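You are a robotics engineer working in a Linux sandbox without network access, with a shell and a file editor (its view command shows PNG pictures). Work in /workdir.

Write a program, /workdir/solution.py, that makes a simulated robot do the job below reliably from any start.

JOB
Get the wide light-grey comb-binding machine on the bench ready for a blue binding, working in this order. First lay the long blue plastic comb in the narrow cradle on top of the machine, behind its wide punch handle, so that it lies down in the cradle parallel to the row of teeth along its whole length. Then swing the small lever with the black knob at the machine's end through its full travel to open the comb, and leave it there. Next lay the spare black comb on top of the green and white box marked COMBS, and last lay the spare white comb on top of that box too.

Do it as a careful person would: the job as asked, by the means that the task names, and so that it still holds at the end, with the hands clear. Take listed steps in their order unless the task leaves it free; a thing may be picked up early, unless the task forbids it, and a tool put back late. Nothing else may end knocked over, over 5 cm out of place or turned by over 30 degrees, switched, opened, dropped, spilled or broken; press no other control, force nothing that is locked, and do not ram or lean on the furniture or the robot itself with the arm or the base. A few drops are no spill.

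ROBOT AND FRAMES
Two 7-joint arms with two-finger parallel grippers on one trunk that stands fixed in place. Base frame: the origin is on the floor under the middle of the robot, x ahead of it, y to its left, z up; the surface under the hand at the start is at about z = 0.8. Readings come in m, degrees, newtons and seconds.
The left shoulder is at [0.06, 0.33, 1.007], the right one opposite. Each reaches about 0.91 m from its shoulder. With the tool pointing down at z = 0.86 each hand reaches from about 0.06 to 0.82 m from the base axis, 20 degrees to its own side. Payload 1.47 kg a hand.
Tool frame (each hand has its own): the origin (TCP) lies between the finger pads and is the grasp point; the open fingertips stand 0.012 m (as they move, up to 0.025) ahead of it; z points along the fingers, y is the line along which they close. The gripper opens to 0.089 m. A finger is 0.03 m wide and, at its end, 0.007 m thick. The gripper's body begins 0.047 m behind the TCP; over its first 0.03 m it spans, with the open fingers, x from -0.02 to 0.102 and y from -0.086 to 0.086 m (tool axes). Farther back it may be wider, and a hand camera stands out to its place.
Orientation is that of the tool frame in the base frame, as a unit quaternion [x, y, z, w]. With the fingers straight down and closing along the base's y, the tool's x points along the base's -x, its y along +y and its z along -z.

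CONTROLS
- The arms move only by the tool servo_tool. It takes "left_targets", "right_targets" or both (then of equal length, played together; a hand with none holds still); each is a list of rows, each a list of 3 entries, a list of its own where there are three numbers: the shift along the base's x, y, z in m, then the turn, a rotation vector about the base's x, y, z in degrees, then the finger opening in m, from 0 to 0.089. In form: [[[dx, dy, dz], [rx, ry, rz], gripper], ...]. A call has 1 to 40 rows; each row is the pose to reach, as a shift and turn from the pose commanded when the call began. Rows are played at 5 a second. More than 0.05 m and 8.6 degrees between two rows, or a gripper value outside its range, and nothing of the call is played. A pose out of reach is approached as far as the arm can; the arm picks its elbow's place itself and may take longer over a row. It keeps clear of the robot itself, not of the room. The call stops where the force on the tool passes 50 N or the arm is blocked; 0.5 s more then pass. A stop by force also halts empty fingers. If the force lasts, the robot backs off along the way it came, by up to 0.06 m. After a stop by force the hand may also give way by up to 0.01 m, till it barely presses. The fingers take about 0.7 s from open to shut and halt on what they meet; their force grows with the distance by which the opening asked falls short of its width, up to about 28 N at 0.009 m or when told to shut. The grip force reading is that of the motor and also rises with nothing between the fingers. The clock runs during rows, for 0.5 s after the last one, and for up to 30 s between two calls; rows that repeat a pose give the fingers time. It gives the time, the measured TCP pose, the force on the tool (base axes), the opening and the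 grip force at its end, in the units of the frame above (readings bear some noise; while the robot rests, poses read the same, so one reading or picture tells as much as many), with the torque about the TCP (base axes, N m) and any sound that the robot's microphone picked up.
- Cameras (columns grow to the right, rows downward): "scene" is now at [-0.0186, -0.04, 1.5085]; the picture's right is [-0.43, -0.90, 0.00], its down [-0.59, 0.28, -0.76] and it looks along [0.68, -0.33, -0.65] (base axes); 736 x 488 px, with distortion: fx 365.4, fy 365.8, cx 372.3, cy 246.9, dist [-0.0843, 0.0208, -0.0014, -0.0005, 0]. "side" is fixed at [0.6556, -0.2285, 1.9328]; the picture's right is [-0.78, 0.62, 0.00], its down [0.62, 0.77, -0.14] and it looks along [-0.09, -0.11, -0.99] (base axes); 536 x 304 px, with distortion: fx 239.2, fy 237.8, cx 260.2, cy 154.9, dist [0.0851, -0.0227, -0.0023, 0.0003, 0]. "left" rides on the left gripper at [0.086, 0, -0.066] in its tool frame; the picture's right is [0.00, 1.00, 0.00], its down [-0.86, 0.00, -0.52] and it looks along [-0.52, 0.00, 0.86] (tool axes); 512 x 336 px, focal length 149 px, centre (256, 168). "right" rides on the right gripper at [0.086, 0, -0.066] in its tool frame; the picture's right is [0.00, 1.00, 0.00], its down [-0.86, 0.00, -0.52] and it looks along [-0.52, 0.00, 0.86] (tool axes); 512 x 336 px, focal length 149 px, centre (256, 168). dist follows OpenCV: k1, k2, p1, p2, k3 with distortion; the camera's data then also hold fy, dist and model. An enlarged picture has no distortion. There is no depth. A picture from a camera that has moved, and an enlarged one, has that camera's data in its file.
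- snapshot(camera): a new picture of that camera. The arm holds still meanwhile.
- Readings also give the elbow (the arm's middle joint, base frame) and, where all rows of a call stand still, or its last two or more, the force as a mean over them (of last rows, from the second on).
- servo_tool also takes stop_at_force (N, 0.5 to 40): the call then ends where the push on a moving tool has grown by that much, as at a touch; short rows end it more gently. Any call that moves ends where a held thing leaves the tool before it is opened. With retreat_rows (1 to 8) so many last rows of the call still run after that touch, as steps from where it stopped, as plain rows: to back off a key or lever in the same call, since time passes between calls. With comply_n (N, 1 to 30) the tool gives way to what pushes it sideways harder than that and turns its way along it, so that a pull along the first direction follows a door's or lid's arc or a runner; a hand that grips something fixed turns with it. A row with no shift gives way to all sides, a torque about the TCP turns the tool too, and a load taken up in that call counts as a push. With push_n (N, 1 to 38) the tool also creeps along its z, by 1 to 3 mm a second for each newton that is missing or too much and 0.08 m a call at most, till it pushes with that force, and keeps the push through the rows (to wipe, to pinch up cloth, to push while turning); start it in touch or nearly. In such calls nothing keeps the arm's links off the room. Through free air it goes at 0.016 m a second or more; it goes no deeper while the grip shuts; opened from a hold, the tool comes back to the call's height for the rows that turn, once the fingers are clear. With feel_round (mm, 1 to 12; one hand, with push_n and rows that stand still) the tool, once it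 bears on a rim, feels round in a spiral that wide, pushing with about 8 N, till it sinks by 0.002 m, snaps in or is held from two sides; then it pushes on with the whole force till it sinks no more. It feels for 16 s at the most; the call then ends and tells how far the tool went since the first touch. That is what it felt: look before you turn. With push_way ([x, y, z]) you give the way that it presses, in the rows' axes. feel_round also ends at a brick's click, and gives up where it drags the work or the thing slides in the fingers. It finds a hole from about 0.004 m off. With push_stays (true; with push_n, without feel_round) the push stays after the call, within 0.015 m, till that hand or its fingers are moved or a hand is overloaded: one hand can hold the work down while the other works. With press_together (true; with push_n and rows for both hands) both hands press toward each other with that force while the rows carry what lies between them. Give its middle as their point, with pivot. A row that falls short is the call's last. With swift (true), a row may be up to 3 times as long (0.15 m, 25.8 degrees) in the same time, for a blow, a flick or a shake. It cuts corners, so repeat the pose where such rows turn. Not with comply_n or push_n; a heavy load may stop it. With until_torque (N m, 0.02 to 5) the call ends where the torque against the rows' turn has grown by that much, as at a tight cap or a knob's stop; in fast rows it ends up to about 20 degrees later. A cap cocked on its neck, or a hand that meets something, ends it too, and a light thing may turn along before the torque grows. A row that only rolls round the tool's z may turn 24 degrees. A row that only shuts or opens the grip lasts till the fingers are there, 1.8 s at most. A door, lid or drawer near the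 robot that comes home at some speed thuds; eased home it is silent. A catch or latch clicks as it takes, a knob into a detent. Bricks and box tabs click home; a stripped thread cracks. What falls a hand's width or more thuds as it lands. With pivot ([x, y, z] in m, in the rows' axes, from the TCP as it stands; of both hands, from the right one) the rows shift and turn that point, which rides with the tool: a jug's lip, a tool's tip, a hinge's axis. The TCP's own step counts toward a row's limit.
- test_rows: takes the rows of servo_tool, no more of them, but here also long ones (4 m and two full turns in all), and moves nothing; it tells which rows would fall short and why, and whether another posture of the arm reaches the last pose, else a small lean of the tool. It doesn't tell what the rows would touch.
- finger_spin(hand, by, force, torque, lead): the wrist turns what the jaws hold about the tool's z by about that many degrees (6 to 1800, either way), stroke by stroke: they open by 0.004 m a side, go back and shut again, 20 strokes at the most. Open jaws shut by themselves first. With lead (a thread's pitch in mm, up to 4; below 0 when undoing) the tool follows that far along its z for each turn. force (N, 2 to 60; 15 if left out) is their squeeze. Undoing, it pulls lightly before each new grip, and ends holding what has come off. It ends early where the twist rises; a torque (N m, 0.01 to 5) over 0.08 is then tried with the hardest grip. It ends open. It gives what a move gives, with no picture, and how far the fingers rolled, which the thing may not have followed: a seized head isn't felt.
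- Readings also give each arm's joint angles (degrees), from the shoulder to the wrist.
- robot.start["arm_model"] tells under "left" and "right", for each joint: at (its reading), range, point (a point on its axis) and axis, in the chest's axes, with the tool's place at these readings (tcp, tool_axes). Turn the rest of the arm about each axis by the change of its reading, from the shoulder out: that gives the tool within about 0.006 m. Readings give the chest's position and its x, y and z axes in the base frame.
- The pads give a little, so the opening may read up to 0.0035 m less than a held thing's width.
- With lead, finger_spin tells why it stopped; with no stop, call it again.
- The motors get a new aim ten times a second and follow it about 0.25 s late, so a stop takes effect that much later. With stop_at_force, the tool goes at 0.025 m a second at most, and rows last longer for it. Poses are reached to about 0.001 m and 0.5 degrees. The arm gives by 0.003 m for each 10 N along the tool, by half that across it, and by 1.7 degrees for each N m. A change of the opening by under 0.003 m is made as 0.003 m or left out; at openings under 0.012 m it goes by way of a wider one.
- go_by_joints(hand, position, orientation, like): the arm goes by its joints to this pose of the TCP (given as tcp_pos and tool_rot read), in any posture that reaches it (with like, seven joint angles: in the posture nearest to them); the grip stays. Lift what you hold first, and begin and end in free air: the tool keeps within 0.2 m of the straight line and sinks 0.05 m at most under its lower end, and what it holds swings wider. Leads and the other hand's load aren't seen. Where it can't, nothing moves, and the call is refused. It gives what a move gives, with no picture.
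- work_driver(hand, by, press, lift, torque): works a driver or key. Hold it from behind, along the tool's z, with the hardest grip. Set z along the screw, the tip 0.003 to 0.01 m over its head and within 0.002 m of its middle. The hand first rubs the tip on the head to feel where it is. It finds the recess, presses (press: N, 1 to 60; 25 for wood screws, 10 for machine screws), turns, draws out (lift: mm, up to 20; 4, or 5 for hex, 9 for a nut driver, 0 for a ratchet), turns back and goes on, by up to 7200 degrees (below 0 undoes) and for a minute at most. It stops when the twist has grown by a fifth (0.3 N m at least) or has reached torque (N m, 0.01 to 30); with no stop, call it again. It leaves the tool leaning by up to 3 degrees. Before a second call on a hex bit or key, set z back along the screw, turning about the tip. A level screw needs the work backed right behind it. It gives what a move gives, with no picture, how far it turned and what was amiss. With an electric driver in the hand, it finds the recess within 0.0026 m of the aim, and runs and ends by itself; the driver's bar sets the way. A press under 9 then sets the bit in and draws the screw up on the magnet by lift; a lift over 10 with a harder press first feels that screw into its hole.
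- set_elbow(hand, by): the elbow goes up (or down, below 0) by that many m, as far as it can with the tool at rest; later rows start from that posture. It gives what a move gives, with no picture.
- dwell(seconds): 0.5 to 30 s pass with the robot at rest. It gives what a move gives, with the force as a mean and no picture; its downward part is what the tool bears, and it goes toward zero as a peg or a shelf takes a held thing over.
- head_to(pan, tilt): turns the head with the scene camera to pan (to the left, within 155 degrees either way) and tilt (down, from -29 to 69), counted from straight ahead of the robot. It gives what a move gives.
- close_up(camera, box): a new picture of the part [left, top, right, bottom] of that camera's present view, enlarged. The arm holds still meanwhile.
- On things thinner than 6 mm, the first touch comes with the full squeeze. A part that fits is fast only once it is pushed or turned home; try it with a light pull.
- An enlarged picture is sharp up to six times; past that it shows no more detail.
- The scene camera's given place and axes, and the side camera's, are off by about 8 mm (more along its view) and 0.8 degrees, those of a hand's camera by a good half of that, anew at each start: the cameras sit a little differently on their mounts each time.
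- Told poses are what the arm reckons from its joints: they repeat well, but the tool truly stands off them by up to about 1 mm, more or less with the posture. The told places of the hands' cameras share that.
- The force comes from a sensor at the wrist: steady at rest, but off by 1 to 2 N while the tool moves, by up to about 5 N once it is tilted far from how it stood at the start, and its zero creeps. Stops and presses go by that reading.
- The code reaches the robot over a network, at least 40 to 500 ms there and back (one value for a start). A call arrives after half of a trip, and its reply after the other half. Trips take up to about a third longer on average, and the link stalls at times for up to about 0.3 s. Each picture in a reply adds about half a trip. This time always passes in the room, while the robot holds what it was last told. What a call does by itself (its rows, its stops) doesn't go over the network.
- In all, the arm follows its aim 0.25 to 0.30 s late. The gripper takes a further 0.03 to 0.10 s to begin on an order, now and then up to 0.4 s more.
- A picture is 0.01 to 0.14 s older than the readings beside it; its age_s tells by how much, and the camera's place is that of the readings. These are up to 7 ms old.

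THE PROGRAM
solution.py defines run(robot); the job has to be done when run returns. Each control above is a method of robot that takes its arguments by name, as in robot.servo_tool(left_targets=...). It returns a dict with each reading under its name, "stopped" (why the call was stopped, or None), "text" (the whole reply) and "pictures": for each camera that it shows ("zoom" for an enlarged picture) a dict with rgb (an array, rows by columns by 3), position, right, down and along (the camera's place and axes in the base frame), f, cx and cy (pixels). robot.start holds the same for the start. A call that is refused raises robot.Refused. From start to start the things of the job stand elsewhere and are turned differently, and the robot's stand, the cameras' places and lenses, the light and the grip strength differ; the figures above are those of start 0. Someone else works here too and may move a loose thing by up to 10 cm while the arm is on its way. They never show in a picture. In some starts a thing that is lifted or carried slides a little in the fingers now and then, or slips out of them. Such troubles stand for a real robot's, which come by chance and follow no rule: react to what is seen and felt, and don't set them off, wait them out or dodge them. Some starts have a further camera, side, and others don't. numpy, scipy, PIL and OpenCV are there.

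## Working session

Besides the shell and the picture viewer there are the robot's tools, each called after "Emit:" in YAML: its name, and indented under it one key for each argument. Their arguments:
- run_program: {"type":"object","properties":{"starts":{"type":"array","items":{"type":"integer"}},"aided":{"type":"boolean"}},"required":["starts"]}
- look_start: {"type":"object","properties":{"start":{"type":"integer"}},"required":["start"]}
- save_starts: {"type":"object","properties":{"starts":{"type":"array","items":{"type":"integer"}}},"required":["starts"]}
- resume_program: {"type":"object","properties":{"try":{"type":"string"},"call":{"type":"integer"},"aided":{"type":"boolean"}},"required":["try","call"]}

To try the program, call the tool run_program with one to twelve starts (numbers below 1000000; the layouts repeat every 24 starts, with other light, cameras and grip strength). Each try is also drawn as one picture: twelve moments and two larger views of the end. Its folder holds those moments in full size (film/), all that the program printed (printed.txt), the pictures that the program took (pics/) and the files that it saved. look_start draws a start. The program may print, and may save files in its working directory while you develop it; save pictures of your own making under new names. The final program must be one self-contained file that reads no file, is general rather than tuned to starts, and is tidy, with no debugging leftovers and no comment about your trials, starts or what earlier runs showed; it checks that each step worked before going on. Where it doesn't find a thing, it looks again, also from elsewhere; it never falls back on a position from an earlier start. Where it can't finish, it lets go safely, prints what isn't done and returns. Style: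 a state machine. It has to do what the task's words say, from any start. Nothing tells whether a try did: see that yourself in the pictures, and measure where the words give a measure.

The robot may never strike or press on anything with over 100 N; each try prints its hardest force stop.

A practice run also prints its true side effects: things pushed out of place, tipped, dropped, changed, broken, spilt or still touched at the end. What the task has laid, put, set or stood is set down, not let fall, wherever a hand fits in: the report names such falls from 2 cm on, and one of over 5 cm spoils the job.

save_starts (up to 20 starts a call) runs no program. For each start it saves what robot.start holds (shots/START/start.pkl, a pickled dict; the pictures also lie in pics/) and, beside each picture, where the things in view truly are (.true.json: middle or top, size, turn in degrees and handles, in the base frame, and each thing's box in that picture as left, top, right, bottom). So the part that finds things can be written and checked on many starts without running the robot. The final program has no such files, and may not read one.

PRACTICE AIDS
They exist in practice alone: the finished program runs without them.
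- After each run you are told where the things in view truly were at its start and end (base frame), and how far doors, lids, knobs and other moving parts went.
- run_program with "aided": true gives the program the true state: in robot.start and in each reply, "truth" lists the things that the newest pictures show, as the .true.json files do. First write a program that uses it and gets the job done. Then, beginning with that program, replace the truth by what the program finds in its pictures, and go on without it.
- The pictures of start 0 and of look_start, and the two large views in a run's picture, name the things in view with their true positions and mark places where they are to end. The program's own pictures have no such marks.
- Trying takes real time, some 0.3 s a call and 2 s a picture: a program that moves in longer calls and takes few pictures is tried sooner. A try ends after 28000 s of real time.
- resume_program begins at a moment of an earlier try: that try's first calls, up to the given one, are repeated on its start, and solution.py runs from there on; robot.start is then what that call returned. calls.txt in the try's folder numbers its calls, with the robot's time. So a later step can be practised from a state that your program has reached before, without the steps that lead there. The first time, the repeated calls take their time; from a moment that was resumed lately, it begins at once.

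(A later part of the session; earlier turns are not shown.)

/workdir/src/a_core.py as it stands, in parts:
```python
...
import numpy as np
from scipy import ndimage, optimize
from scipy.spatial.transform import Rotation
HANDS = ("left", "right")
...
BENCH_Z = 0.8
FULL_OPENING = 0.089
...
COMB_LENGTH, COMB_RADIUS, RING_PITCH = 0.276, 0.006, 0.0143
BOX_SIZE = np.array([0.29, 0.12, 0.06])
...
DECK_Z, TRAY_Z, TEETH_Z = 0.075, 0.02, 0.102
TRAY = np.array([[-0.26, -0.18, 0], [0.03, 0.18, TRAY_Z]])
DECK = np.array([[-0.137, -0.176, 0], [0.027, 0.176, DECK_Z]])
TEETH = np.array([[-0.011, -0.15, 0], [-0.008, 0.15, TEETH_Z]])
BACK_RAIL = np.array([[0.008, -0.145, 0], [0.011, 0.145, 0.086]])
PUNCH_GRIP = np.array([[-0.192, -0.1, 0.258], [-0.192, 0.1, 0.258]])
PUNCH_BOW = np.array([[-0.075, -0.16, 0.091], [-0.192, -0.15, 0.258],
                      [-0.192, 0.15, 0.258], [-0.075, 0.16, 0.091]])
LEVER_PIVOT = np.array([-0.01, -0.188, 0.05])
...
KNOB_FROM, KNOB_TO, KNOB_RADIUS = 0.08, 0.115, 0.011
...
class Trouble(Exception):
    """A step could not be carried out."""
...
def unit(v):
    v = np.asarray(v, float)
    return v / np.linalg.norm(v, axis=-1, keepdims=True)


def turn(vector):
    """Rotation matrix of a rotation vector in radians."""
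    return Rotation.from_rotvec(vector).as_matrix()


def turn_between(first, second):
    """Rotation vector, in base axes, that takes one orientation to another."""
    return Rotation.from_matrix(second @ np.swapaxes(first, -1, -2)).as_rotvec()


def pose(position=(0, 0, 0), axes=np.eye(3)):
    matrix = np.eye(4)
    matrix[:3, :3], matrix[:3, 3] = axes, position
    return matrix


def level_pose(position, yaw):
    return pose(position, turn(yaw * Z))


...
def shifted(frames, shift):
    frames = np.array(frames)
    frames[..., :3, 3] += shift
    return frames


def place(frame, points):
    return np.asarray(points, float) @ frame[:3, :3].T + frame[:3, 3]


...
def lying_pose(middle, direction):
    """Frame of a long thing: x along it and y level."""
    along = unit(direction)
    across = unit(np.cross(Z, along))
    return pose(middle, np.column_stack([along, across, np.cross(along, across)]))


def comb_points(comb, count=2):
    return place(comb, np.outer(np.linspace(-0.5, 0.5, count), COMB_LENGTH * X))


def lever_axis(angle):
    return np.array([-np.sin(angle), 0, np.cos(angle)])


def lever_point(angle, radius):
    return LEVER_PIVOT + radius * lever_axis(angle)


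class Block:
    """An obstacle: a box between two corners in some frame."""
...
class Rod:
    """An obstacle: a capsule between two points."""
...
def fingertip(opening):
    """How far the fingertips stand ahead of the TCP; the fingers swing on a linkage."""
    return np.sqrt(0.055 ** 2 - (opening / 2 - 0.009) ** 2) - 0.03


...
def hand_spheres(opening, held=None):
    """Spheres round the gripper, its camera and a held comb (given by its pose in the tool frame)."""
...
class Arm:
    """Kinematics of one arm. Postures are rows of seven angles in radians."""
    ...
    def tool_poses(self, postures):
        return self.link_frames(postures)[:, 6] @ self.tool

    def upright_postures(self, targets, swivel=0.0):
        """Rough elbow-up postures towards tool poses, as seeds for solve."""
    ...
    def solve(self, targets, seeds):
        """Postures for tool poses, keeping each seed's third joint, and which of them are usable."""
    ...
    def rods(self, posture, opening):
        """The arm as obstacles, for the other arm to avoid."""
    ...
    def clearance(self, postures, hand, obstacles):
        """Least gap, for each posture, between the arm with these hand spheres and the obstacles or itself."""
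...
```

View /workdir/v/a.png

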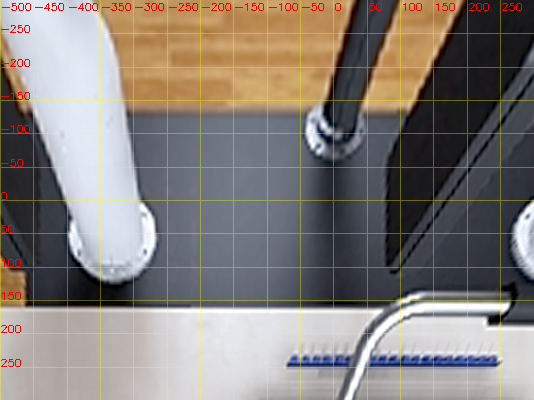

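```bash
cd /workdir; sed -i 's/^from scipy import ndimage, optimize$/from scipy import ndimage, optimize\nfrom scipy.sparse import csgraph/' src/a_core.py
cat > src/b_plan.py <<'E'


# ---------------------------------------------------------------- planning

DOWNWARD = np.diag([-1.0, 1.0, -1.0])
HEAD_MAST = [Rod([(-0.1, 0, 0.74), (-0.1, 0, 1.5)], 0.045), Rod([(-0.1, 0, 1.45), (-0.04, 0, 1.5)], 0.1)]
JOINT_WEIGHTS = np.array([1, 1, 0.6, 0.8, 0.5, 0.5, 0.25])
TRAVEL_MARGIN = 0.012
PICK_OPENING = 0.028


def between(first, last, count):
    """Poses from one to another, the first left out."""
    rotation = turn_between(first[:3, :3], last[:3, :3])
    return np.array([pose(first[:3, 3] + part * (last[:3, 3] - first[:3, 3]), turn(part * rotation) @ first[:3, :3])
                     for part in np.arange(1, count + 1) / count])


def backed_off(tools, distance):
    return shifted(tools, -distance * tools[..., :3, 2])


def plan_route(arm, start, goal, hand, obstacles):
    """Postures to pass on a free way from start to goal, or None: a lazy search of a small road map."""
    nodes = [start, goal]
    moves = [(up, back) for up in (0, 0.04, 0.08, 0.13, 0.18, 0.24, 0.3) for back in (-0.08, 0, 0.08, 0.16)]
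    for end in (start, goal, (start + goal) / 2):
        tool = arm.tool_poses(end)[0]
        outward = unit((tool[:3, 3] - arm.shoulder) * [1, 1, 0])
        targets = np.array([shifted(tool, up * Z - back * outward) for up, back in moves])
        postures, usable = arm.solve(targets, end)
        nodes += list(postures[usable])
    for first, last in itertools.product((start, goal), repeat=2):
        nodes += [np.array([first[0], lean, 0, bend, 0, np.pi - lean - bend, last[6]])
                  for lean, bend in ((-0.3, 1.55), (0.1, 1.1))]
    nodes = np.array(nodes)
    gaps = arm.clearance(nodes, hand, obstacles)
    keep = gaps > TRAVEL_MARGIN
    keep[:2] = True
    nodes, needed = nodes[keep], np.minimum(gaps[keep] - 0.002, TRAVEL_MARGIN)
    costs = np.linalg.norm((nodes[:, None] - nodes) * JOINT_WEIGHTS, axis=2) + 0.15
    free = set()
    for _ in range(1500):
        previous = csgraph.dijkstra(costs, indices=1, return_predecessors=True)[1]
        if previous[0] < 0:
            break
        way = [0]
        while way[-1] != 1:
            way.append(previous[way[-1]])
        for i, j in zip(way, way[1:]):
            if (i, j) not in free:
                count = int(np.abs((nodes[i] - nodes[j]) * JOINT_WEIGHTS).sum() / 0.025) + 3
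                along = arm.clearance(np.linspace(nodes[i], nodes[j], count), hand, obstacles)
                if along.min() < min(needed[i], needed[j]):
                    costs[i, j] = costs[j, i] = 0
                    break
                free.add((i, j))
        else:
            return nodes[way[1:]]
    return None


def reach_along(arm, paths, hand, obstacles, swivels=(0.0,)):
    """For tool paths (path, step, 4, 4): the best posture at each one's start, and its least clearance."""
    best_gaps, best = np.full(len(paths), -np.inf), np.zeros((len(paths), 7))
    for swivel in swivels:
        index = np.flatnonzero(best_gaps < 0.002)
        if not len(index):
            break
        postures = arm.upright_postures(paths[index, 0], swivel)
        starts, gaps = np.zeros((len(paths), 7)), np.full(len(paths), np.inf)
        tried = np.zeros(len(paths), bool)
        for step in range(paths.shape[1]):
            postures, usable = arm.solve(paths[index, step], postures)
            index, postures = index[usable], postures[usable]
            if not len(index):
                break
            if step == 0:
                starts[index] = postures
            gaps[index] = np.minimum(gaps[index], arm.clearance(postures, hand, obstacles))
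        tried[index] = True
        better = tried & (gaps > best_gaps)
        best_gaps[better], best[better] = gaps[better], starts[better]
    return best, best_gaps


def comb_grip(flip, along, pitch, roll, opening):
    """Tool pose in a comb's frame, with the lowest corner of the fingers just over what the comb lies on."""
    axes = turn(roll * X) @ turn(pitch * Y) @ turn(flip * np.pi * Z) @ DOWNWARD
    dip = 0.016 * abs(axes[2, 0]) + (opening / 2 + 0.007) * abs(axes[2, 1])
    depth = (COMB_RADIUS - 0.0015 - dip) / -axes[2, 2]
    return pose(along * X + (depth - fingertip(2 * COMB_RADIUS)) * axes[:, 2], axes)


def lever_tool(binder, angle, lean, slant, flip=False):
    """Tool pose that forks the knob from the binder's side, with the lever at this angle."""
    ahead = turn(slant * Y) @ [0, np.sin(lean), -np.cos(lean)]
    closing = unit(np.cross(ahead, lever_axis(angle))) * (-1 if flip else 1)
    tips = lever_point(angle, (KNOB_FROM + KNOB_TO) / 2) + 0.005 * ahead
    return binder @ pose(tips - fingertip(0.03) * ahead, np.column_stack([np.cross(closing, ahead), closing, ahead]))


class Bench:
    """What is known of the things on the bench."""

    def __init__(self):
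        self.binder, self.box, self.lever = None, None, 0.0
        self.combs = {}

    def obstacles(self, without=()):
        """All that an arm must keep off. The bench's far side and the binder's right count as cluttered."""
        things = {"bench": [Block(pose(), [(-3, -3, 0), (3, 3, BENCH_Z)])]}
        if self.binder is not None:
            binder = self.binder
            things["binder"] = [Block(binder, TRAY), Block(binder, DECK), Rod(place(binder, PUNCH_GRIP), 0.01),
                                Rod(place(binder, PUNCH_BOW[[0, 3]]), 0.005),
                                Block(binder, [(-0.095, -0.04, 0), (-0.055, 0.04, 0.1)])]
            things["binder"] += [Rod(place(binder, PUNCH_BOW[i:i + 2]), 0.006) for i in range(3)]
            things["cradle"] = [Block(binder, TEETH), Block(binder, BACK_RAIL)]
            things["lever"] = [Rod(place(binder, [LEVER_PIVOT, lever_point(self.lever, KNOB_TO)]), KNOB_RADIUS)]
            things["clutter"] = [Block(binder, [(0.1, -2, 0), (1, 2, 0.06)]),
                                 Block(binder, [(0.09, -2, 0), (1, -0.24, 0.18)]),
                                 Block(binder, [(0.12, 0.24, 0), (1, 2, 0.21)]),
                                 Block(binder, [(-0.2, -2, 0), (1, -0.24, 0.025)]),
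                                 Block(binder, [(-0.2, -2, 0), (1, -0.4, 0.09)]),
                                 Block(binder, [(0.27, -2, 0), (1, 2, 2)])]
        if self.box is not None:
            things["box"] = [Block(self.box, [-BOX_SIZE / 2, BOX_SIZE / 2])]
        for colour, comb in self.combs.items():
            things[colour] = [Rod(comb_points(comb), COMB_RADIUS)]
        return HEAD_MAST + [part for name, parts in things.items() if name not in without for part in parts]
E
cat > src/c_rig.py <<'E'


# ---------------------------------------------------------------- driving the robot

class Rig:
    """The robot's controls together with its latest readings."""

    def __init__(self, robot):
        self.robot, self.readings = robot, dict(robot.start)
        self.arms = {hand: Arm(robot.start, hand) for hand in HANDS}
        self.opening = {hand: FULL_OPENING for hand in HANDS}

    def call(self, control, **arguments):
        """Runs a control and returns why it was stopped, or None."""
        reply = getattr(self.robot, control)(**arguments)
        self.readings.update(reply)
        return reply["stopped"]

    def tool(self, hand):
        return pose(self.readings[hand + "_tcp_pos"], Rotation.from_quat(self.readings[hand + "_tool_rot"]).as_matrix())

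    def posture(self, hand):
        return np.radians(self.readings[hand + "_joint angles"])

    def width(self, hand):
        return self.readings[hand + "_grip_width"]

    def force(self, hand):
        return np.array(self.readings[hand + "_contact_force"])

    def other_arm(self, hand):
        other = HANDS[1 - HANDS.index(hand)]
        return self.arms[other].rods(self.posture(other), self.opening[other])

    def rest(self):
        return self.call("dwell", seconds=0.5)

    def follow(self, hand, tools, **options):
        now = self.tool(hand)
        rows = [[(tool[:3, 3] - now[:3, 3]).tolist(), np.degrees(turn_between(now[:3, :3], tool[:3, :3])).tolist(),
                 float(self.opening[hand])] for tool in tools]
        return self.call("servo_tool", **{hand + "_targets": rows}, **options)

    def slide(self, hand, target, step=0.02, **options):
        """Moves the tool along a straight line, step metres a row."""
        now = self.tool(hand)
        count = max(np.linalg.norm(target[:3, 3] - now[:3, 3]) / step,
                    np.linalg.norm(turn_between(now[:3, :3], target[:3, :3])) / np.radians(5))
        return self.follow(hand, between(now, target, int(np.clip(np.ceil(count), 1, 40))), **options)

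    def settle(self, hand, target):
        """Trims the tool's pose until the readings agree with the target."""
        for _ in range(3):
            stopped = self.slide(hand, target) or self.rest()
            now = self.tool(hand)
            if stopped or (np.linalg.norm(now[:3, 3] - target[:3, 3]) < 0.0005 and
                           np.linalg.norm(turn_between(now[:3, :3], target[:3, :3])) < np.radians(0.2)):
                break
        return stopped

    def grip(self, hand, opening):
        self.opening[hand] = opening
        return self.follow(hand, [self.tool(hand)] * 3)

    def travel(self, hand, goal, obstacles, held=None):
        """Takes the arm to a posture by a free way."""
        arm, start = self.arms[hand], self.posture(hand)
        way = plan_route(arm, start, goal, hand_spheres(self.opening[hand], held), obstacles + self.other_arm(hand))
        if way is None:
            raise Trouble(f"no free way for the {hand} arm")
        for node in way:
            pieces = int(np.abs((node - start) * JOINT_WEIGHTS).max() / 0.6) + 1
            for posture in np.linspace(start, node, pieces + 1)[1:]:
                tool = arm.tool_poses(posture)[0]
                stopped = self.call("go_by_joints", hand=hand, position=tool[:3, 3].tolist(),
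                                    orientation=Rotation.from_matrix(tool[:3, :3]).as_quat().tolist(),
                                    like=np.degrees(posture).tolist())
                if stopped:
                    return stopped
            start = node
        return self.rest()
E
cat > src/dev_util.py <<'E'


import pickle, time
np.set_printoptions(precision=4, suppress=True, linewidth=160)
_call = Rig.call
def _logged(self, control, **a):
    try:
        s = _call(self, control, **a)
    except self.robot.Refused as e:
        print('REFUSED', control, e); raise
    h = a.get('hand') or next((k[:-8] for k in a if k.endswith('_targets')), None)
    if h:
        r = self.readings
        extra = [l for l in r['text'].split('\n') if 'leant' in l or 'sound' in l or 'heard' in l or 'microphone' in l]
        dq = np.abs(np.array(a['like']) - r[h + '_joint angles']).max().round(1) if 'like' in a else ''
        print('  .', r['t'], control[:5], h[0], r[h + '_tcp_pos'], 'F', r[h + '_contact_force'], 'w', r[h + '_grip_width'], dq, (s or '')[:130], *extra)
    return s
Rig.call = _logged
E
cat > src/exp1.py <<'E'
def run(robot):
    rig = Rig(robot); bench = Bench()
    bench.binder = B = level_pose([0.6, -0.05, 0.8], 0)
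    h = 'right'; arm = rig.arms[h]
    def truth(names=('binding comb',)):
        r = robot.snapshot(camera=h)
        for t in r['truth']:
            if t['name'] in names: print('   T', {k: v for k, v in t.items() if k in ('centre', 'yaw', 'tilt', 'now', 'foot_top_z')})
    def goto(T, held=None, without=()):
        q, g = reach_along(arm, T[None, None], hand_spheres(rig.opening[h], held), bench.obstacles(without))
        print('gap', g, np.degrees(q).round())
        rig.travel(h, q[0], bench.obstacles(without), held); rig.settle(h, T)
    rig.travel('left', np.radians([-60, -20, 0, 95, 0, 105, 0]), bench.obstacles())
    comb = lying_pose([0.28, -0.05, 0.806], Y)
    G = comb_grip(1, 0, 0, 0, PICK_OPENING); T = comb @ G
    rig.grip(h, PICK_OPENING)
    goto(backed_off(T, 0.06))
    rig.slide(h, backed_off(T, 0.006)); rig.rest()
    rig.slide(h, backed_off(T, -0.005), step=0.001, stop_at_force=2); rig.rest(); print(rig.readings['text'])
    rig.slide(h, backed_off(rig.tool(h), 0.001))
    rig.grip(h, 0); print(rig.readings['text'])
    held = np.linalg.inv(rig.tool(h)) @ comb
    rig.slide(h, shifted(rig.tool(h), 0.05 * Z)); truth()
    goal = B @ lying_pose([0, 0, DECK_Z + COMB_RADIUS], Y) @ np.linalg.inv(held)
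    goto(shifted(goal, 0.05 * Z), held); truth()
    robot.close_up(camera=h, box=[156, 0, 356, 131])
    rig.slide(h, shifted(goal, 0.03 * Z))
    rig.slide(h, goal, step=0.001, stop_at_force=2); rig.rest(); print(rig.readings['text']); truth()
    robot.close_up(camera=h, box=[156, 0, 356, 131])
    rig.grip(h, 0.016); print(rig.readings['text']); truth()
    rig.slide(h, shifted(rig.tool(h), 0.05 * Z)); truth()
    robot.close_up(camera=h, box=[156, 0, 356, 131])
    rig.grip(h, 0.04)
    lean, slant = np.radians(55), 0
    T = lever_tool(B, 0, lean, slant, True); print(T)
    goto(backed_off(T, 0.06)); truth(('comb opening lever',))
    rig.slide(h, T, step=0.01); rig.grip(h, 0.028); truth(('comb opening lever',))
    for a0 in (0, 20, 40, 60):
        s = rig.follow(h, [lever_tool(B, np.radians(a), lean, slant, True) for a in np.linspace(a0, a0 + 20, 11)[1:]], stop_at_force=12)
        print(rig.readings['text'][-420:] if s else ''); truth(('comb opening lever', 'binding comb'))
        if s: break
    rig.grip(h, 0.036)
    rig.slide(h, backed_off(rig.tool(h), 0.06), step=0.01); truth(('comb opening lever', 'binding comb'))
    robot.dwell(seconds=3); truth(('comb opening lever', 'binding comb'))
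E
cat src/a_core.py src/b_plan.py src/c_rig.py src/dev_util.py src/exp1.py > solution.py
```

```text
(no output)
```

Emit:
run_program:
  starts: [1]
  aided: true

```text
start 1: the program ran to its end; ended at 89 s after 67 calls; force stops 0; side effects: none; picture: runs/008_start1/film.png
truly, at the start (base frame, m): binding comb middle [0.28, -0.05, 0.806], turned 90.0 degrees; comb cradle top [0.6, -0.05, 0.875], turned -90.0 degrees; comb opening lever middle [0.59, -0.238, 0.928], turned to 0.0 degrees (shut 0.0, open 70.0); binding comb middle [0.47, 0.19, 0.806], turned 0.0 degrees; comb box middle [0.32, 0.451, 0.83], turned -49.0 degrees; binding comb middle [0.47, 0.23, 0.806], turned 0.0 degrees; comb binder lever middle [0.441, -0.05, 1.011], turned to -0.0 degrees (shut 0.0, open 55.0); comb binder middle [0.485, -0.05, 0.846], turned -90.0 degrees; ink pad middle [0.536, -0.37, 0.808], turned -90.0 degrees
truly, at the end (base frame, m): binding comb middle [0.6, -0.05, 0.881], turned 90.0 degrees; comb cradle top [0.6, -0.05, 0.875], turned -90.0 degrees; comb opening lever middle [0.517, -0.238, 0.877], turned to 70.0 degrees (shut 0.0, open 70.0); binding comb middle [0.47, 0.19, 0.806], turned 0.0 degrees; comb box middle [0.32, 0.451, 0.83], turned -49.0 degrees; binding comb middle [0.47, 0.23, 0.806], turned 0.0 degrees; ink pad middle [0.536, -0.37, 0.808], turned -90.0 degrees; rubber stamp middle [0.526, -0.5, 0.839], turned -90.0 degrees; comb binder middle [0.485, -0.05, 0.846], turned -90.0 degrees; comb binder lever middle [0.441, -0.05, 1.011], turned to -0.0 degrees (shut 0.0, open 55.0); time stamp print bar middle [0.786, -0.42, 0.952], slid to -0.0 (shut 0.0, open 0.002); time stamp machine middle [0.751, -0.42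, 0.875], turned -90.0 degrees; sharpener crank middle [0.648, -0.65, 0.923], turned to 0.0 degrees (shut 0.0, open 360.0); eraser middle [0.85, -0.12, 0.805], turned 0.0 degrees
truly, parts that move: comb opening lever turns from 0 (shut) to 70 (open) degrees: 0 at the start, 0 to 70 on the way, 70 at the end; comb binder lever turns from 0 (shut) to 55 (open) degrees: -0 at the start, -0 to -0 on the way, -0 at the end; check writer lever turns from 0 (shut) to 55 (open) degrees: -0 at the start, -0 to -0 on the way, -0 at the end; time stamp print bar slides from 0 (shut) to 2 (open) mm: -0 at the start, -0 to -0 on the way, -0 at the end; sharpener crank turns from 0 (shut) to 360 (open) degrees: 0 at the start, 0 to 0 on the way, 0 at the end; bench window right crank turns from 0 (shut) to 1440 (open) degrees: 0 at the start, 0 to 0 on the way, 0 at the end
vo r [0.5276, -0.254, 0.9361] F [1.2, 1.8, -0.5] w 0.0283  

   T {'centre': [0.6, -0.05, 0.881], 'yaw': 90.0, 'tilt': 0, 'foot_top_z': [0.875, 0.887]}
   T {'centre': [0.542, -0.238, 0.911], 'now': 38.0}
   T {'centre': [0.47, 0.19, 0.806], 'yaw': 0.0, 'tilt': 0, 'foot_top_z': [0.8, 0.812]}
   T {'centre': [0.47, 0.23, 0.806], 'yaw': 0.0, 'tilt': 0, 'foot_top_z': [0.8, 0.812]}
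  . 77.7 servo r [0.5053, -0.2545, 0.91] F [1.7, 2.5, -0.4] w 0.0283  

   T {'centre': [0.6, -0.05, 0.881], 'yaw': 90.0, 'tilt': 0, 'foot_top_z': [0.875, 0.887]}
   T {'centre': [0.524, -0.238, 0.891], 'now': 58.2}
   T {'centre': [0.47, 0.19, 0.806], 'yaw': 0.0, 'tilt': 0, 'foot_top_z': [0.8, 0.812]}
   T {'centre': [0.47, 0.23, 0.806], 'yaw': 0.0, 'tilt': 0, 'foot_top_z': [0.8, 0.812]}
  . 80.4 servo r [0.4988, -0.2526, 0.8904] F [0.0, 3.7, 1.8] w 0.0289  stopped in row 10 (right hand): the force on the tool changed by as much as was asked; the commanded pose now lies on the row's li
56.4, 71.8, -35.8]
right_elbow: [0.1691, -0.3622, 1.2822]
right joints allow a turn about the tool's z of: [210.0, -140.0]
chest position: [0.0, -0.0, 1.007]
chest axes: [[1.0, 0.0, 0.0], [0.0, 1.0, -0.0001], [0.0, 0.0001, 1.0]]
head pan, tilt: [17.2, 49.4]
stopped in row 10 (right hand): the force on the tool changed by as much as was asked; the commanded pose now lies on the row's line, as far along as the tool got
   T {'centre': [0.6, -0.05, 0.881], 'yaw': 90.0, 'tilt': 0, 'foot_top_z': [0.875, 0.887]}
   T {'centre': [0.517, -0.238, 0.877], 'now': 70.0}
   T {'centre': [0.47, 0.19, 0.806], 'yaw': 0.0, 'tilt': 0, 'foot_top_z': [0.8, 0.812]}
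   T {'centre': [0.47, 0.23, 0.806], 'yaw': 0.0, 'tilt': 0, 'foot_top_z': [0.8, 0.812]}
  . 82.9 servo r [0.499, -0.2526, 0.8907] F [0.1, 0.9, -1.4] w 0.0365  
  . 84.9 servo r [0.498, -0.3033, 0.9246] F [0.6, 0.8, -1.7] w 0.0365  
   T {'centre': [0.6, -0.05, 0.881], 'yaw': 90.0, 'tilt': 0, 'foot_top_z': [0.875, 0.887]}
   T {'centre': [0.517, -0.238, 0.877], 'now': 70.0}
   T {'centre': [0.47, 0.19, 0.806], 'yaw': 0.0, 'tilt': 0, 'foot_top_z': [0.8, 0.812]}
   T {'centre': [0.47, 0.23, 0.806], 'yaw': 0.0, 'tilt': 0, 'foot_top_z': [0.8, 0.812]}
   T {'centre': [0.6, -0.05, 0.881], 'yaw': 90.0, 'tilt': 0, 'foot_top_z': [0.875, 0.887]}
   T {'centre': [0.517, -0.238, 0.877], 'now': 70.0}
   T {'centre': [0.47, 0.19, 0.806], 'yaw': 0.0, 'tilt': 0, 'foot_top_z': [0.8, 0.812]}
   T {'centre': [0.47, 0.23, 0.806], 'yaw': 0.0, 'tilt': 0, 'foot_top_z': [0.8, 0.812]}
```

```bash
cd /workdir; d=$(ls -d runs/* | tail -1); grep -vE "^(left_|chest|head|right_(tcp|tool|joint|elbow|grip_w)|t:)" $d/printed.txt | cut -c1-220
```

```text
  . 1.8 go_by l [0.4133, 0.275, 1.1763] F [0.4, 0.6, 0.1] w 0.0887 0.9 
  . 3.3 go_by l [0.3979, 0.417, 1.1929] F [-0.3, 0.0, -0.4] w 0.0887 0.2 
  . 4.8 go_by l [0.3318, 0.5373, 1.2062] F [-0.2, -0.2, 0.2] w 0.0887 0.5 
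  . 6.4 go_by l [0.228, 0.621, 1.2164] F [-0.1, -0.3, 0.0] w 0.0887 2.1 
  . 9.1 servo r [0.3511, -0.1728, 1.1362] F [0.3, -0.5, 0.1] w 0.0276  
gap [0.0585] [[ 52. -15.   0. 147.   0.  48. -38.]]
  . 12.1 go_by r [0.28, -0.0504, 0.8861] F [0.1, -0.1, -0.1] w 0.0276 1.5 
  . 14.0 servo r [0.2799, -0.0493, 0.8861] F [0.1, 0.1, -0.4] w 0.0276  
  . 16.0 servo r [0.2803, -0.0504, 0.8864] F [0.5, -0.3, -0.2] w 0.0276  
  . 17.9 servo r [0.2804, -0.0504, 0.8864] F [0.2, -0.7, -0.1] w 0.0276  
  . 20.3 servo r [0.2793, -0.0498, 0.8329] F [0.2, -0.6, -0.6] w 0.0276  
  . 24.1 servo r [0.2796, -0.0496, 0.8252] F [0.1, 0.0, 0.2] w 0.0276  stopped in row 10 (right hand): the force on the tool changed by as much as was asked; the commanded pose now lies on the row's li
right_contact_force: [0.1, -0.1, 0.1]
right_mean force: [0.08, -0.07, 0.16]
right_torque: [0.01, 0.01, -0.01]
right_grip_force: 0.0
  . 26.0 servo r [0.2796, -0.0496, 0.8261] F [0.2, -0.2, -0.1] w 0.0276  
  . 27.7 servo r [0.2797, -0.0496, 0.8261] F [0.2, -0.1, -0.1] w 0.012  
right_contact_force: [0.2, -0.1, -0.1]
right_mean force: [0.22, -0.12, -0.09]
right_torque: [0.03, 0.03, -0.01]
right_grip_force: 27.7
right joints allow a turn about the tool's z of: [220.0, -140.0]
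  . 28.9 servo r [0.2798, -0.0494, 0.8761] F [0.2, -0.5, -0.2] w 0.012  
   T {'centre': [0.28, -0.05, 0.856], 'yaw': 90.0, 'tilt': 0, 'foot_top_z': [0.85, 0.862]}
   T {'centre': [0.47, 0.19, 0.806], 'yaw': 0.0, 'tilt': 0, 'foot_top_z': [0.8, 0.812]}
   T {'centre': [0.47, 0.23, 0.806], 'yaw': 0.0, 'tilt': 0, 'foot_top_z': [0.8, 0.812]}
gap [0.0241] [[ 27.  28.   0.  82.   0.  70. -63.]]
  . 35.2 go_by r [0.3259, 0.0086, 1.024] F [0.1, -0.2, -0.3] w 0.012 1.0 
  . 36.7 go_by r [0.3294, 0.0139, 1.1766] F [0.2, -0.1, 0.2] w 0.012 2.1 
  . 39.0 go_by r [0.5995, -0.0488, 0.9522] F [-0.2, -0.7, -0.5] w 0.012 0.8 
  . 41.7 servo r [0.5997, -0.0501, 0.9508] F [0.0, 0.1, -0.4] w 0.012  
   T {'centre': [0.6, -0.05, 0.931], 'yaw': 90.0, 'tilt': 0, 'foot_top_z': [0.925, 0.937]}
   T {'centre': [0.47, 0.19, 0.806], 'yaw': 0.0, 'tilt': 0, 'foot_top_z': [0.8, 0.812]}
   T {'centre': [0.47, 0.23, 0.806], 'yaw': 0.0, 'tilt': 0, 'foot_top_z': [0.8, 0.812]}
  . 44.0 servo r [0.6003, -0.0495, 0.9315] F [0.3, -0.1, 0.5] w 0.012  
  . 47.9 servo r [0.5998, -0.0496, 0.9173] F [0.3, -0.2, 0.2] w 0.012  stopped in row 16 (right hand): the force on the tool changed by as much as was asked; the commanded pose now lies on the row's li
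right_contact_force: [0.1, -0.3, 0.0]
right_mean force: [0.14, -0.24, 0.05]
right_torque: [0.04, 0.04, 0.0]
right_grip_force: 28.2
   T {'centre': [0.6, -0.05, 0.897], 'yaw': 90.0, 'tilt': 0, 'foot_top_z': [0.891, 0.903]}
   T {'centre': [0.47, 0.19, 0.806], 'yaw': 0.0, 'tilt': 0, 'foot_top_z': [0.8, 0.812]}
   T {'centre': [0.47, 0.23, 0.806], 'yaw': 0.0, 'tilt': 0, 'foot_top_z': [0.8, 0.812]}
  . 50.7 servo r [0.5998, -0.0496, 0.9173] F [0.2, -0.3, -0.1] w 0.016  
right_contact_force: [0.2, -0.3, -0.1]
right_mean force: [0.19, -0.22, -0.07]
right_torque: [0.04, 0.02, 0.01]
right_grip_force: 0.2
right joints allow a turn about the tool's z of: [260.0, -120.0]
   T {'centre': [0.6, -0.05, 0.881], 'yaw': 90.0, 'tilt': 0, 'foot_top_z': [0.875, 0.887]}
   T {'centre': [0.47, 0.19, 0.806], 'yaw': 0.0, 'tilt': 0, 'foot_top_z': [0.8, 0.812]}
   T {'centre': [0.47, 0.23, 0.806], 'yaw': 0.0, 'tilt': 0, 'foot_top_z': [0.8, 0.812]}
  . 52.1 servo r [0.5994, -0.0497, 0.9667] F [0.0, -0.3, -0.4] w 0.016  
   T {'centre': [0.6, -0.05, 0.881], 'yaw': 90.0, 'tilt': 0, 'foot_top_z': [0.875, 0.887]}
   T {'centre': [0.47, 0.19, 0.806], 'yaw': 0.0, 'tilt': 0, 'foot_top_z': [0.8, 0.812]}
   T {'centre': [0.47, 0.23, 0.806], 'yaw': 0.0, 'tilt': 0, 'foot_top_z': [0.8, 0.812]}
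  . 54.1 servo r [0.5997, -0.0495, 0.9676] F [0.2, -0.1, 0.0] w 0.0401  
[[ 0.     -1.      0.      0.59  ]
 [-0.5736  0.      0.8192 -0.2541]
 [-0.8192  0.     -0.5736  0.9588]
 [ 0.      0.      0.      1.    ]]
gap [0.0401] [[-18.  21.   0.  98.  51.  87.  57.]]
  . 56.9 go_by r [0.5144, -0.208, 1.086] F [-0.2, 0.4, -0.4] w 0.0401 1.4 
  . 58.8 go_by r [0.5904, -0.3033, 0.9938] F [0.3, 1.3, -1.3] w 0.0401 0.4 
  . 60.8 servo r [0.5902, -0.3034, 0.9927] F [0.5, 1.4, -1.9] w 0.0401  
  . 62.7 servo r [0.59, -0.3032, 0.9928] F [0.4, 1.2, -1.7] w 0.0401  
  . 64.7 servo r [0.59, -0.3031, 0.9928] F [0.1, 1.1, -1.2] w 0.0401  
   T {'centre': [0.59, -0.238, 0.928], 'now': 0.0}
  . 67.8 servo r [0.5893, -0.2538, 0.9591] F [0.5, 1.4, -1.4] w 0.0401  
  . 69.2 servo r [0.5894, -0.254, 0.9591] F [0.5, 1.5, -1.5] w 0.0279  
   T {'centre': [0.59, -0.238, 0.928], 'now': 0.0}
  . 72.1 servo r [0.5568, -0.254, 0.953] F [2.3, 0.9, -0.4] w 0.0283  

   T {'centre': [0.6, -0.05, 0.881], 'yaw': 90.0, 'tilt': 0, 'foot_top_z': [0.875, 0.887]}
   T {'centre': [0.566, -0.238, 0.924], 'now': 18.1}
   T {'centre': [0.47, 0.19, 0.806], 'yaw': 0.0, 'tilt': 0, 'foot_top_z': [0.8, 0.812]}
   T {'centre': [0.47, 0.23, 0.806], 'yaw': 0.0, 'tilt': 0, 'foot_top_z': [0.8, 0.812]}
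  . 74.9 servo r [0.5276, -0.254, 0.9361] F [1.2, 1.8, -0.5] w 0.0283  

   T {'centre': [0.6, -0.05, 0.881], 'yaw': 90.0, 'tilt': 0, 'foot_top_z': [0.875, 0.887]}
   T {'centre': [0.542, -0.238, 0.911], 'now': 38.0}
   T {'centre': [0.47, 0.19, 0.806], 'yaw': 0.0, 'tilt': 0, 'foot_top_z': [0.8, 0.812]}
   T {'centre': [0.47, 0.23, 0.806], 'yaw': 0.0, 'tilt': 0, 'foot_top_z': [0.8, 0.812]}
  . 77.7 servo r [0.5053, -0.2545, 0.91] F [1.7, 2.5, -0.4] w 0.0283  

   T {'centre': [0.6, -0.05, 0.881], 'yaw': 90.0, 'tilt': 0, 'foot_top_z': [0.875, 0.887]}
   T {'centre': [0.524, -0.238, 0.891], 'now': 58.2}
   T {'centre': [0.47, 0.19, 0.806], 'yaw': 0.0, 'tilt': 0, 'foot_top_z': [0.8, 0.812]}
   T {'centre': [0.47, 0.23, 0.806], 'yaw': 0.0, 'tilt': 0, 'foot_top_z': [0.8, 0.812]}
  . 80.4 servo r [0.4988, -0.2526, 0.8904] F [0.0, 3.7, 1.8] w 0.0289  stopped in row 10 (right hand): the force on the tool changed by as much as was asked; the commanded pose now lies on the row's li
56.4, 71.8, -35.8]
right joints allow a turn about the tool's z of: [210.0, -140.0]
stopped in row 10 (right hand): the force on the tool changed by as much as was asked; the commanded pose now lies on the row's line, as far along as the tool got
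   T {'centre': [0.6, -0.05, 0.881], 'yaw': 90.0, 'tilt': 0, 'foot_top_z': [0.875, 0.887]}
   T {'centre': [0.517, -0.238, 0.877], 'now': 70.0}
   T {'centre': [0.47, 0.19, 0.806], 'yaw': 0.0, 'tilt': 0, 'foot_top_z': [0.8, 0.812]}
   T {'centre': [0.47, 0.23, 0.806], 'yaw': 0.0, 'tilt': 0, 'foot_top_z': [0.8, 0.812]}
  . 82.9 servo r [0.499, -0.2526, 0.8907] F [0.1, 0.9, -1.4] w 0.0365  
  . 84.9 servo r [0.498, -0.3033, 0.9246] F [0.6, 0.8, -1.7] w 0.0365  
   T {'centre': [0.6, -0.05, 0.881], 'yaw': 90.0, 'tilt': 0, 'foot_top_z': [0.875, 0.887]}
   T {'centre': [0.517, -0.238, 0.877], 'now': 70.0}
   T {'centre': [0.47, 0.19, 0.806], 'yaw': 0.0, 'tilt': 0, 'foot_top_z': [0.8, 0.812]}
   T {'centre': [0.47, 0.23, 0.806], 'yaw': 0.0, 'tilt': 0, 'foot_top_z': [0.8, 0.812]}
   T {'centre': [0.6, -0.05, 0.881], 'yaw': 90.0, 'tilt': 0, 'foot_top_z': [0.875, 0.887]}
   T {'centre': [0.517, -0.238, 0.877], 'now': 70.0}
   T {'centre': [0.47, 0.19, 0.806], 'yaw': 0.0, 'tilt': 0, 'foot_top_z': [0.8, 0.812]}
   T {'centre': [0.47, 0.23, 0.806], 'yaw': 0.0, 'tilt': 0, 'foot_top_z': [0.8, 0.812]}
```

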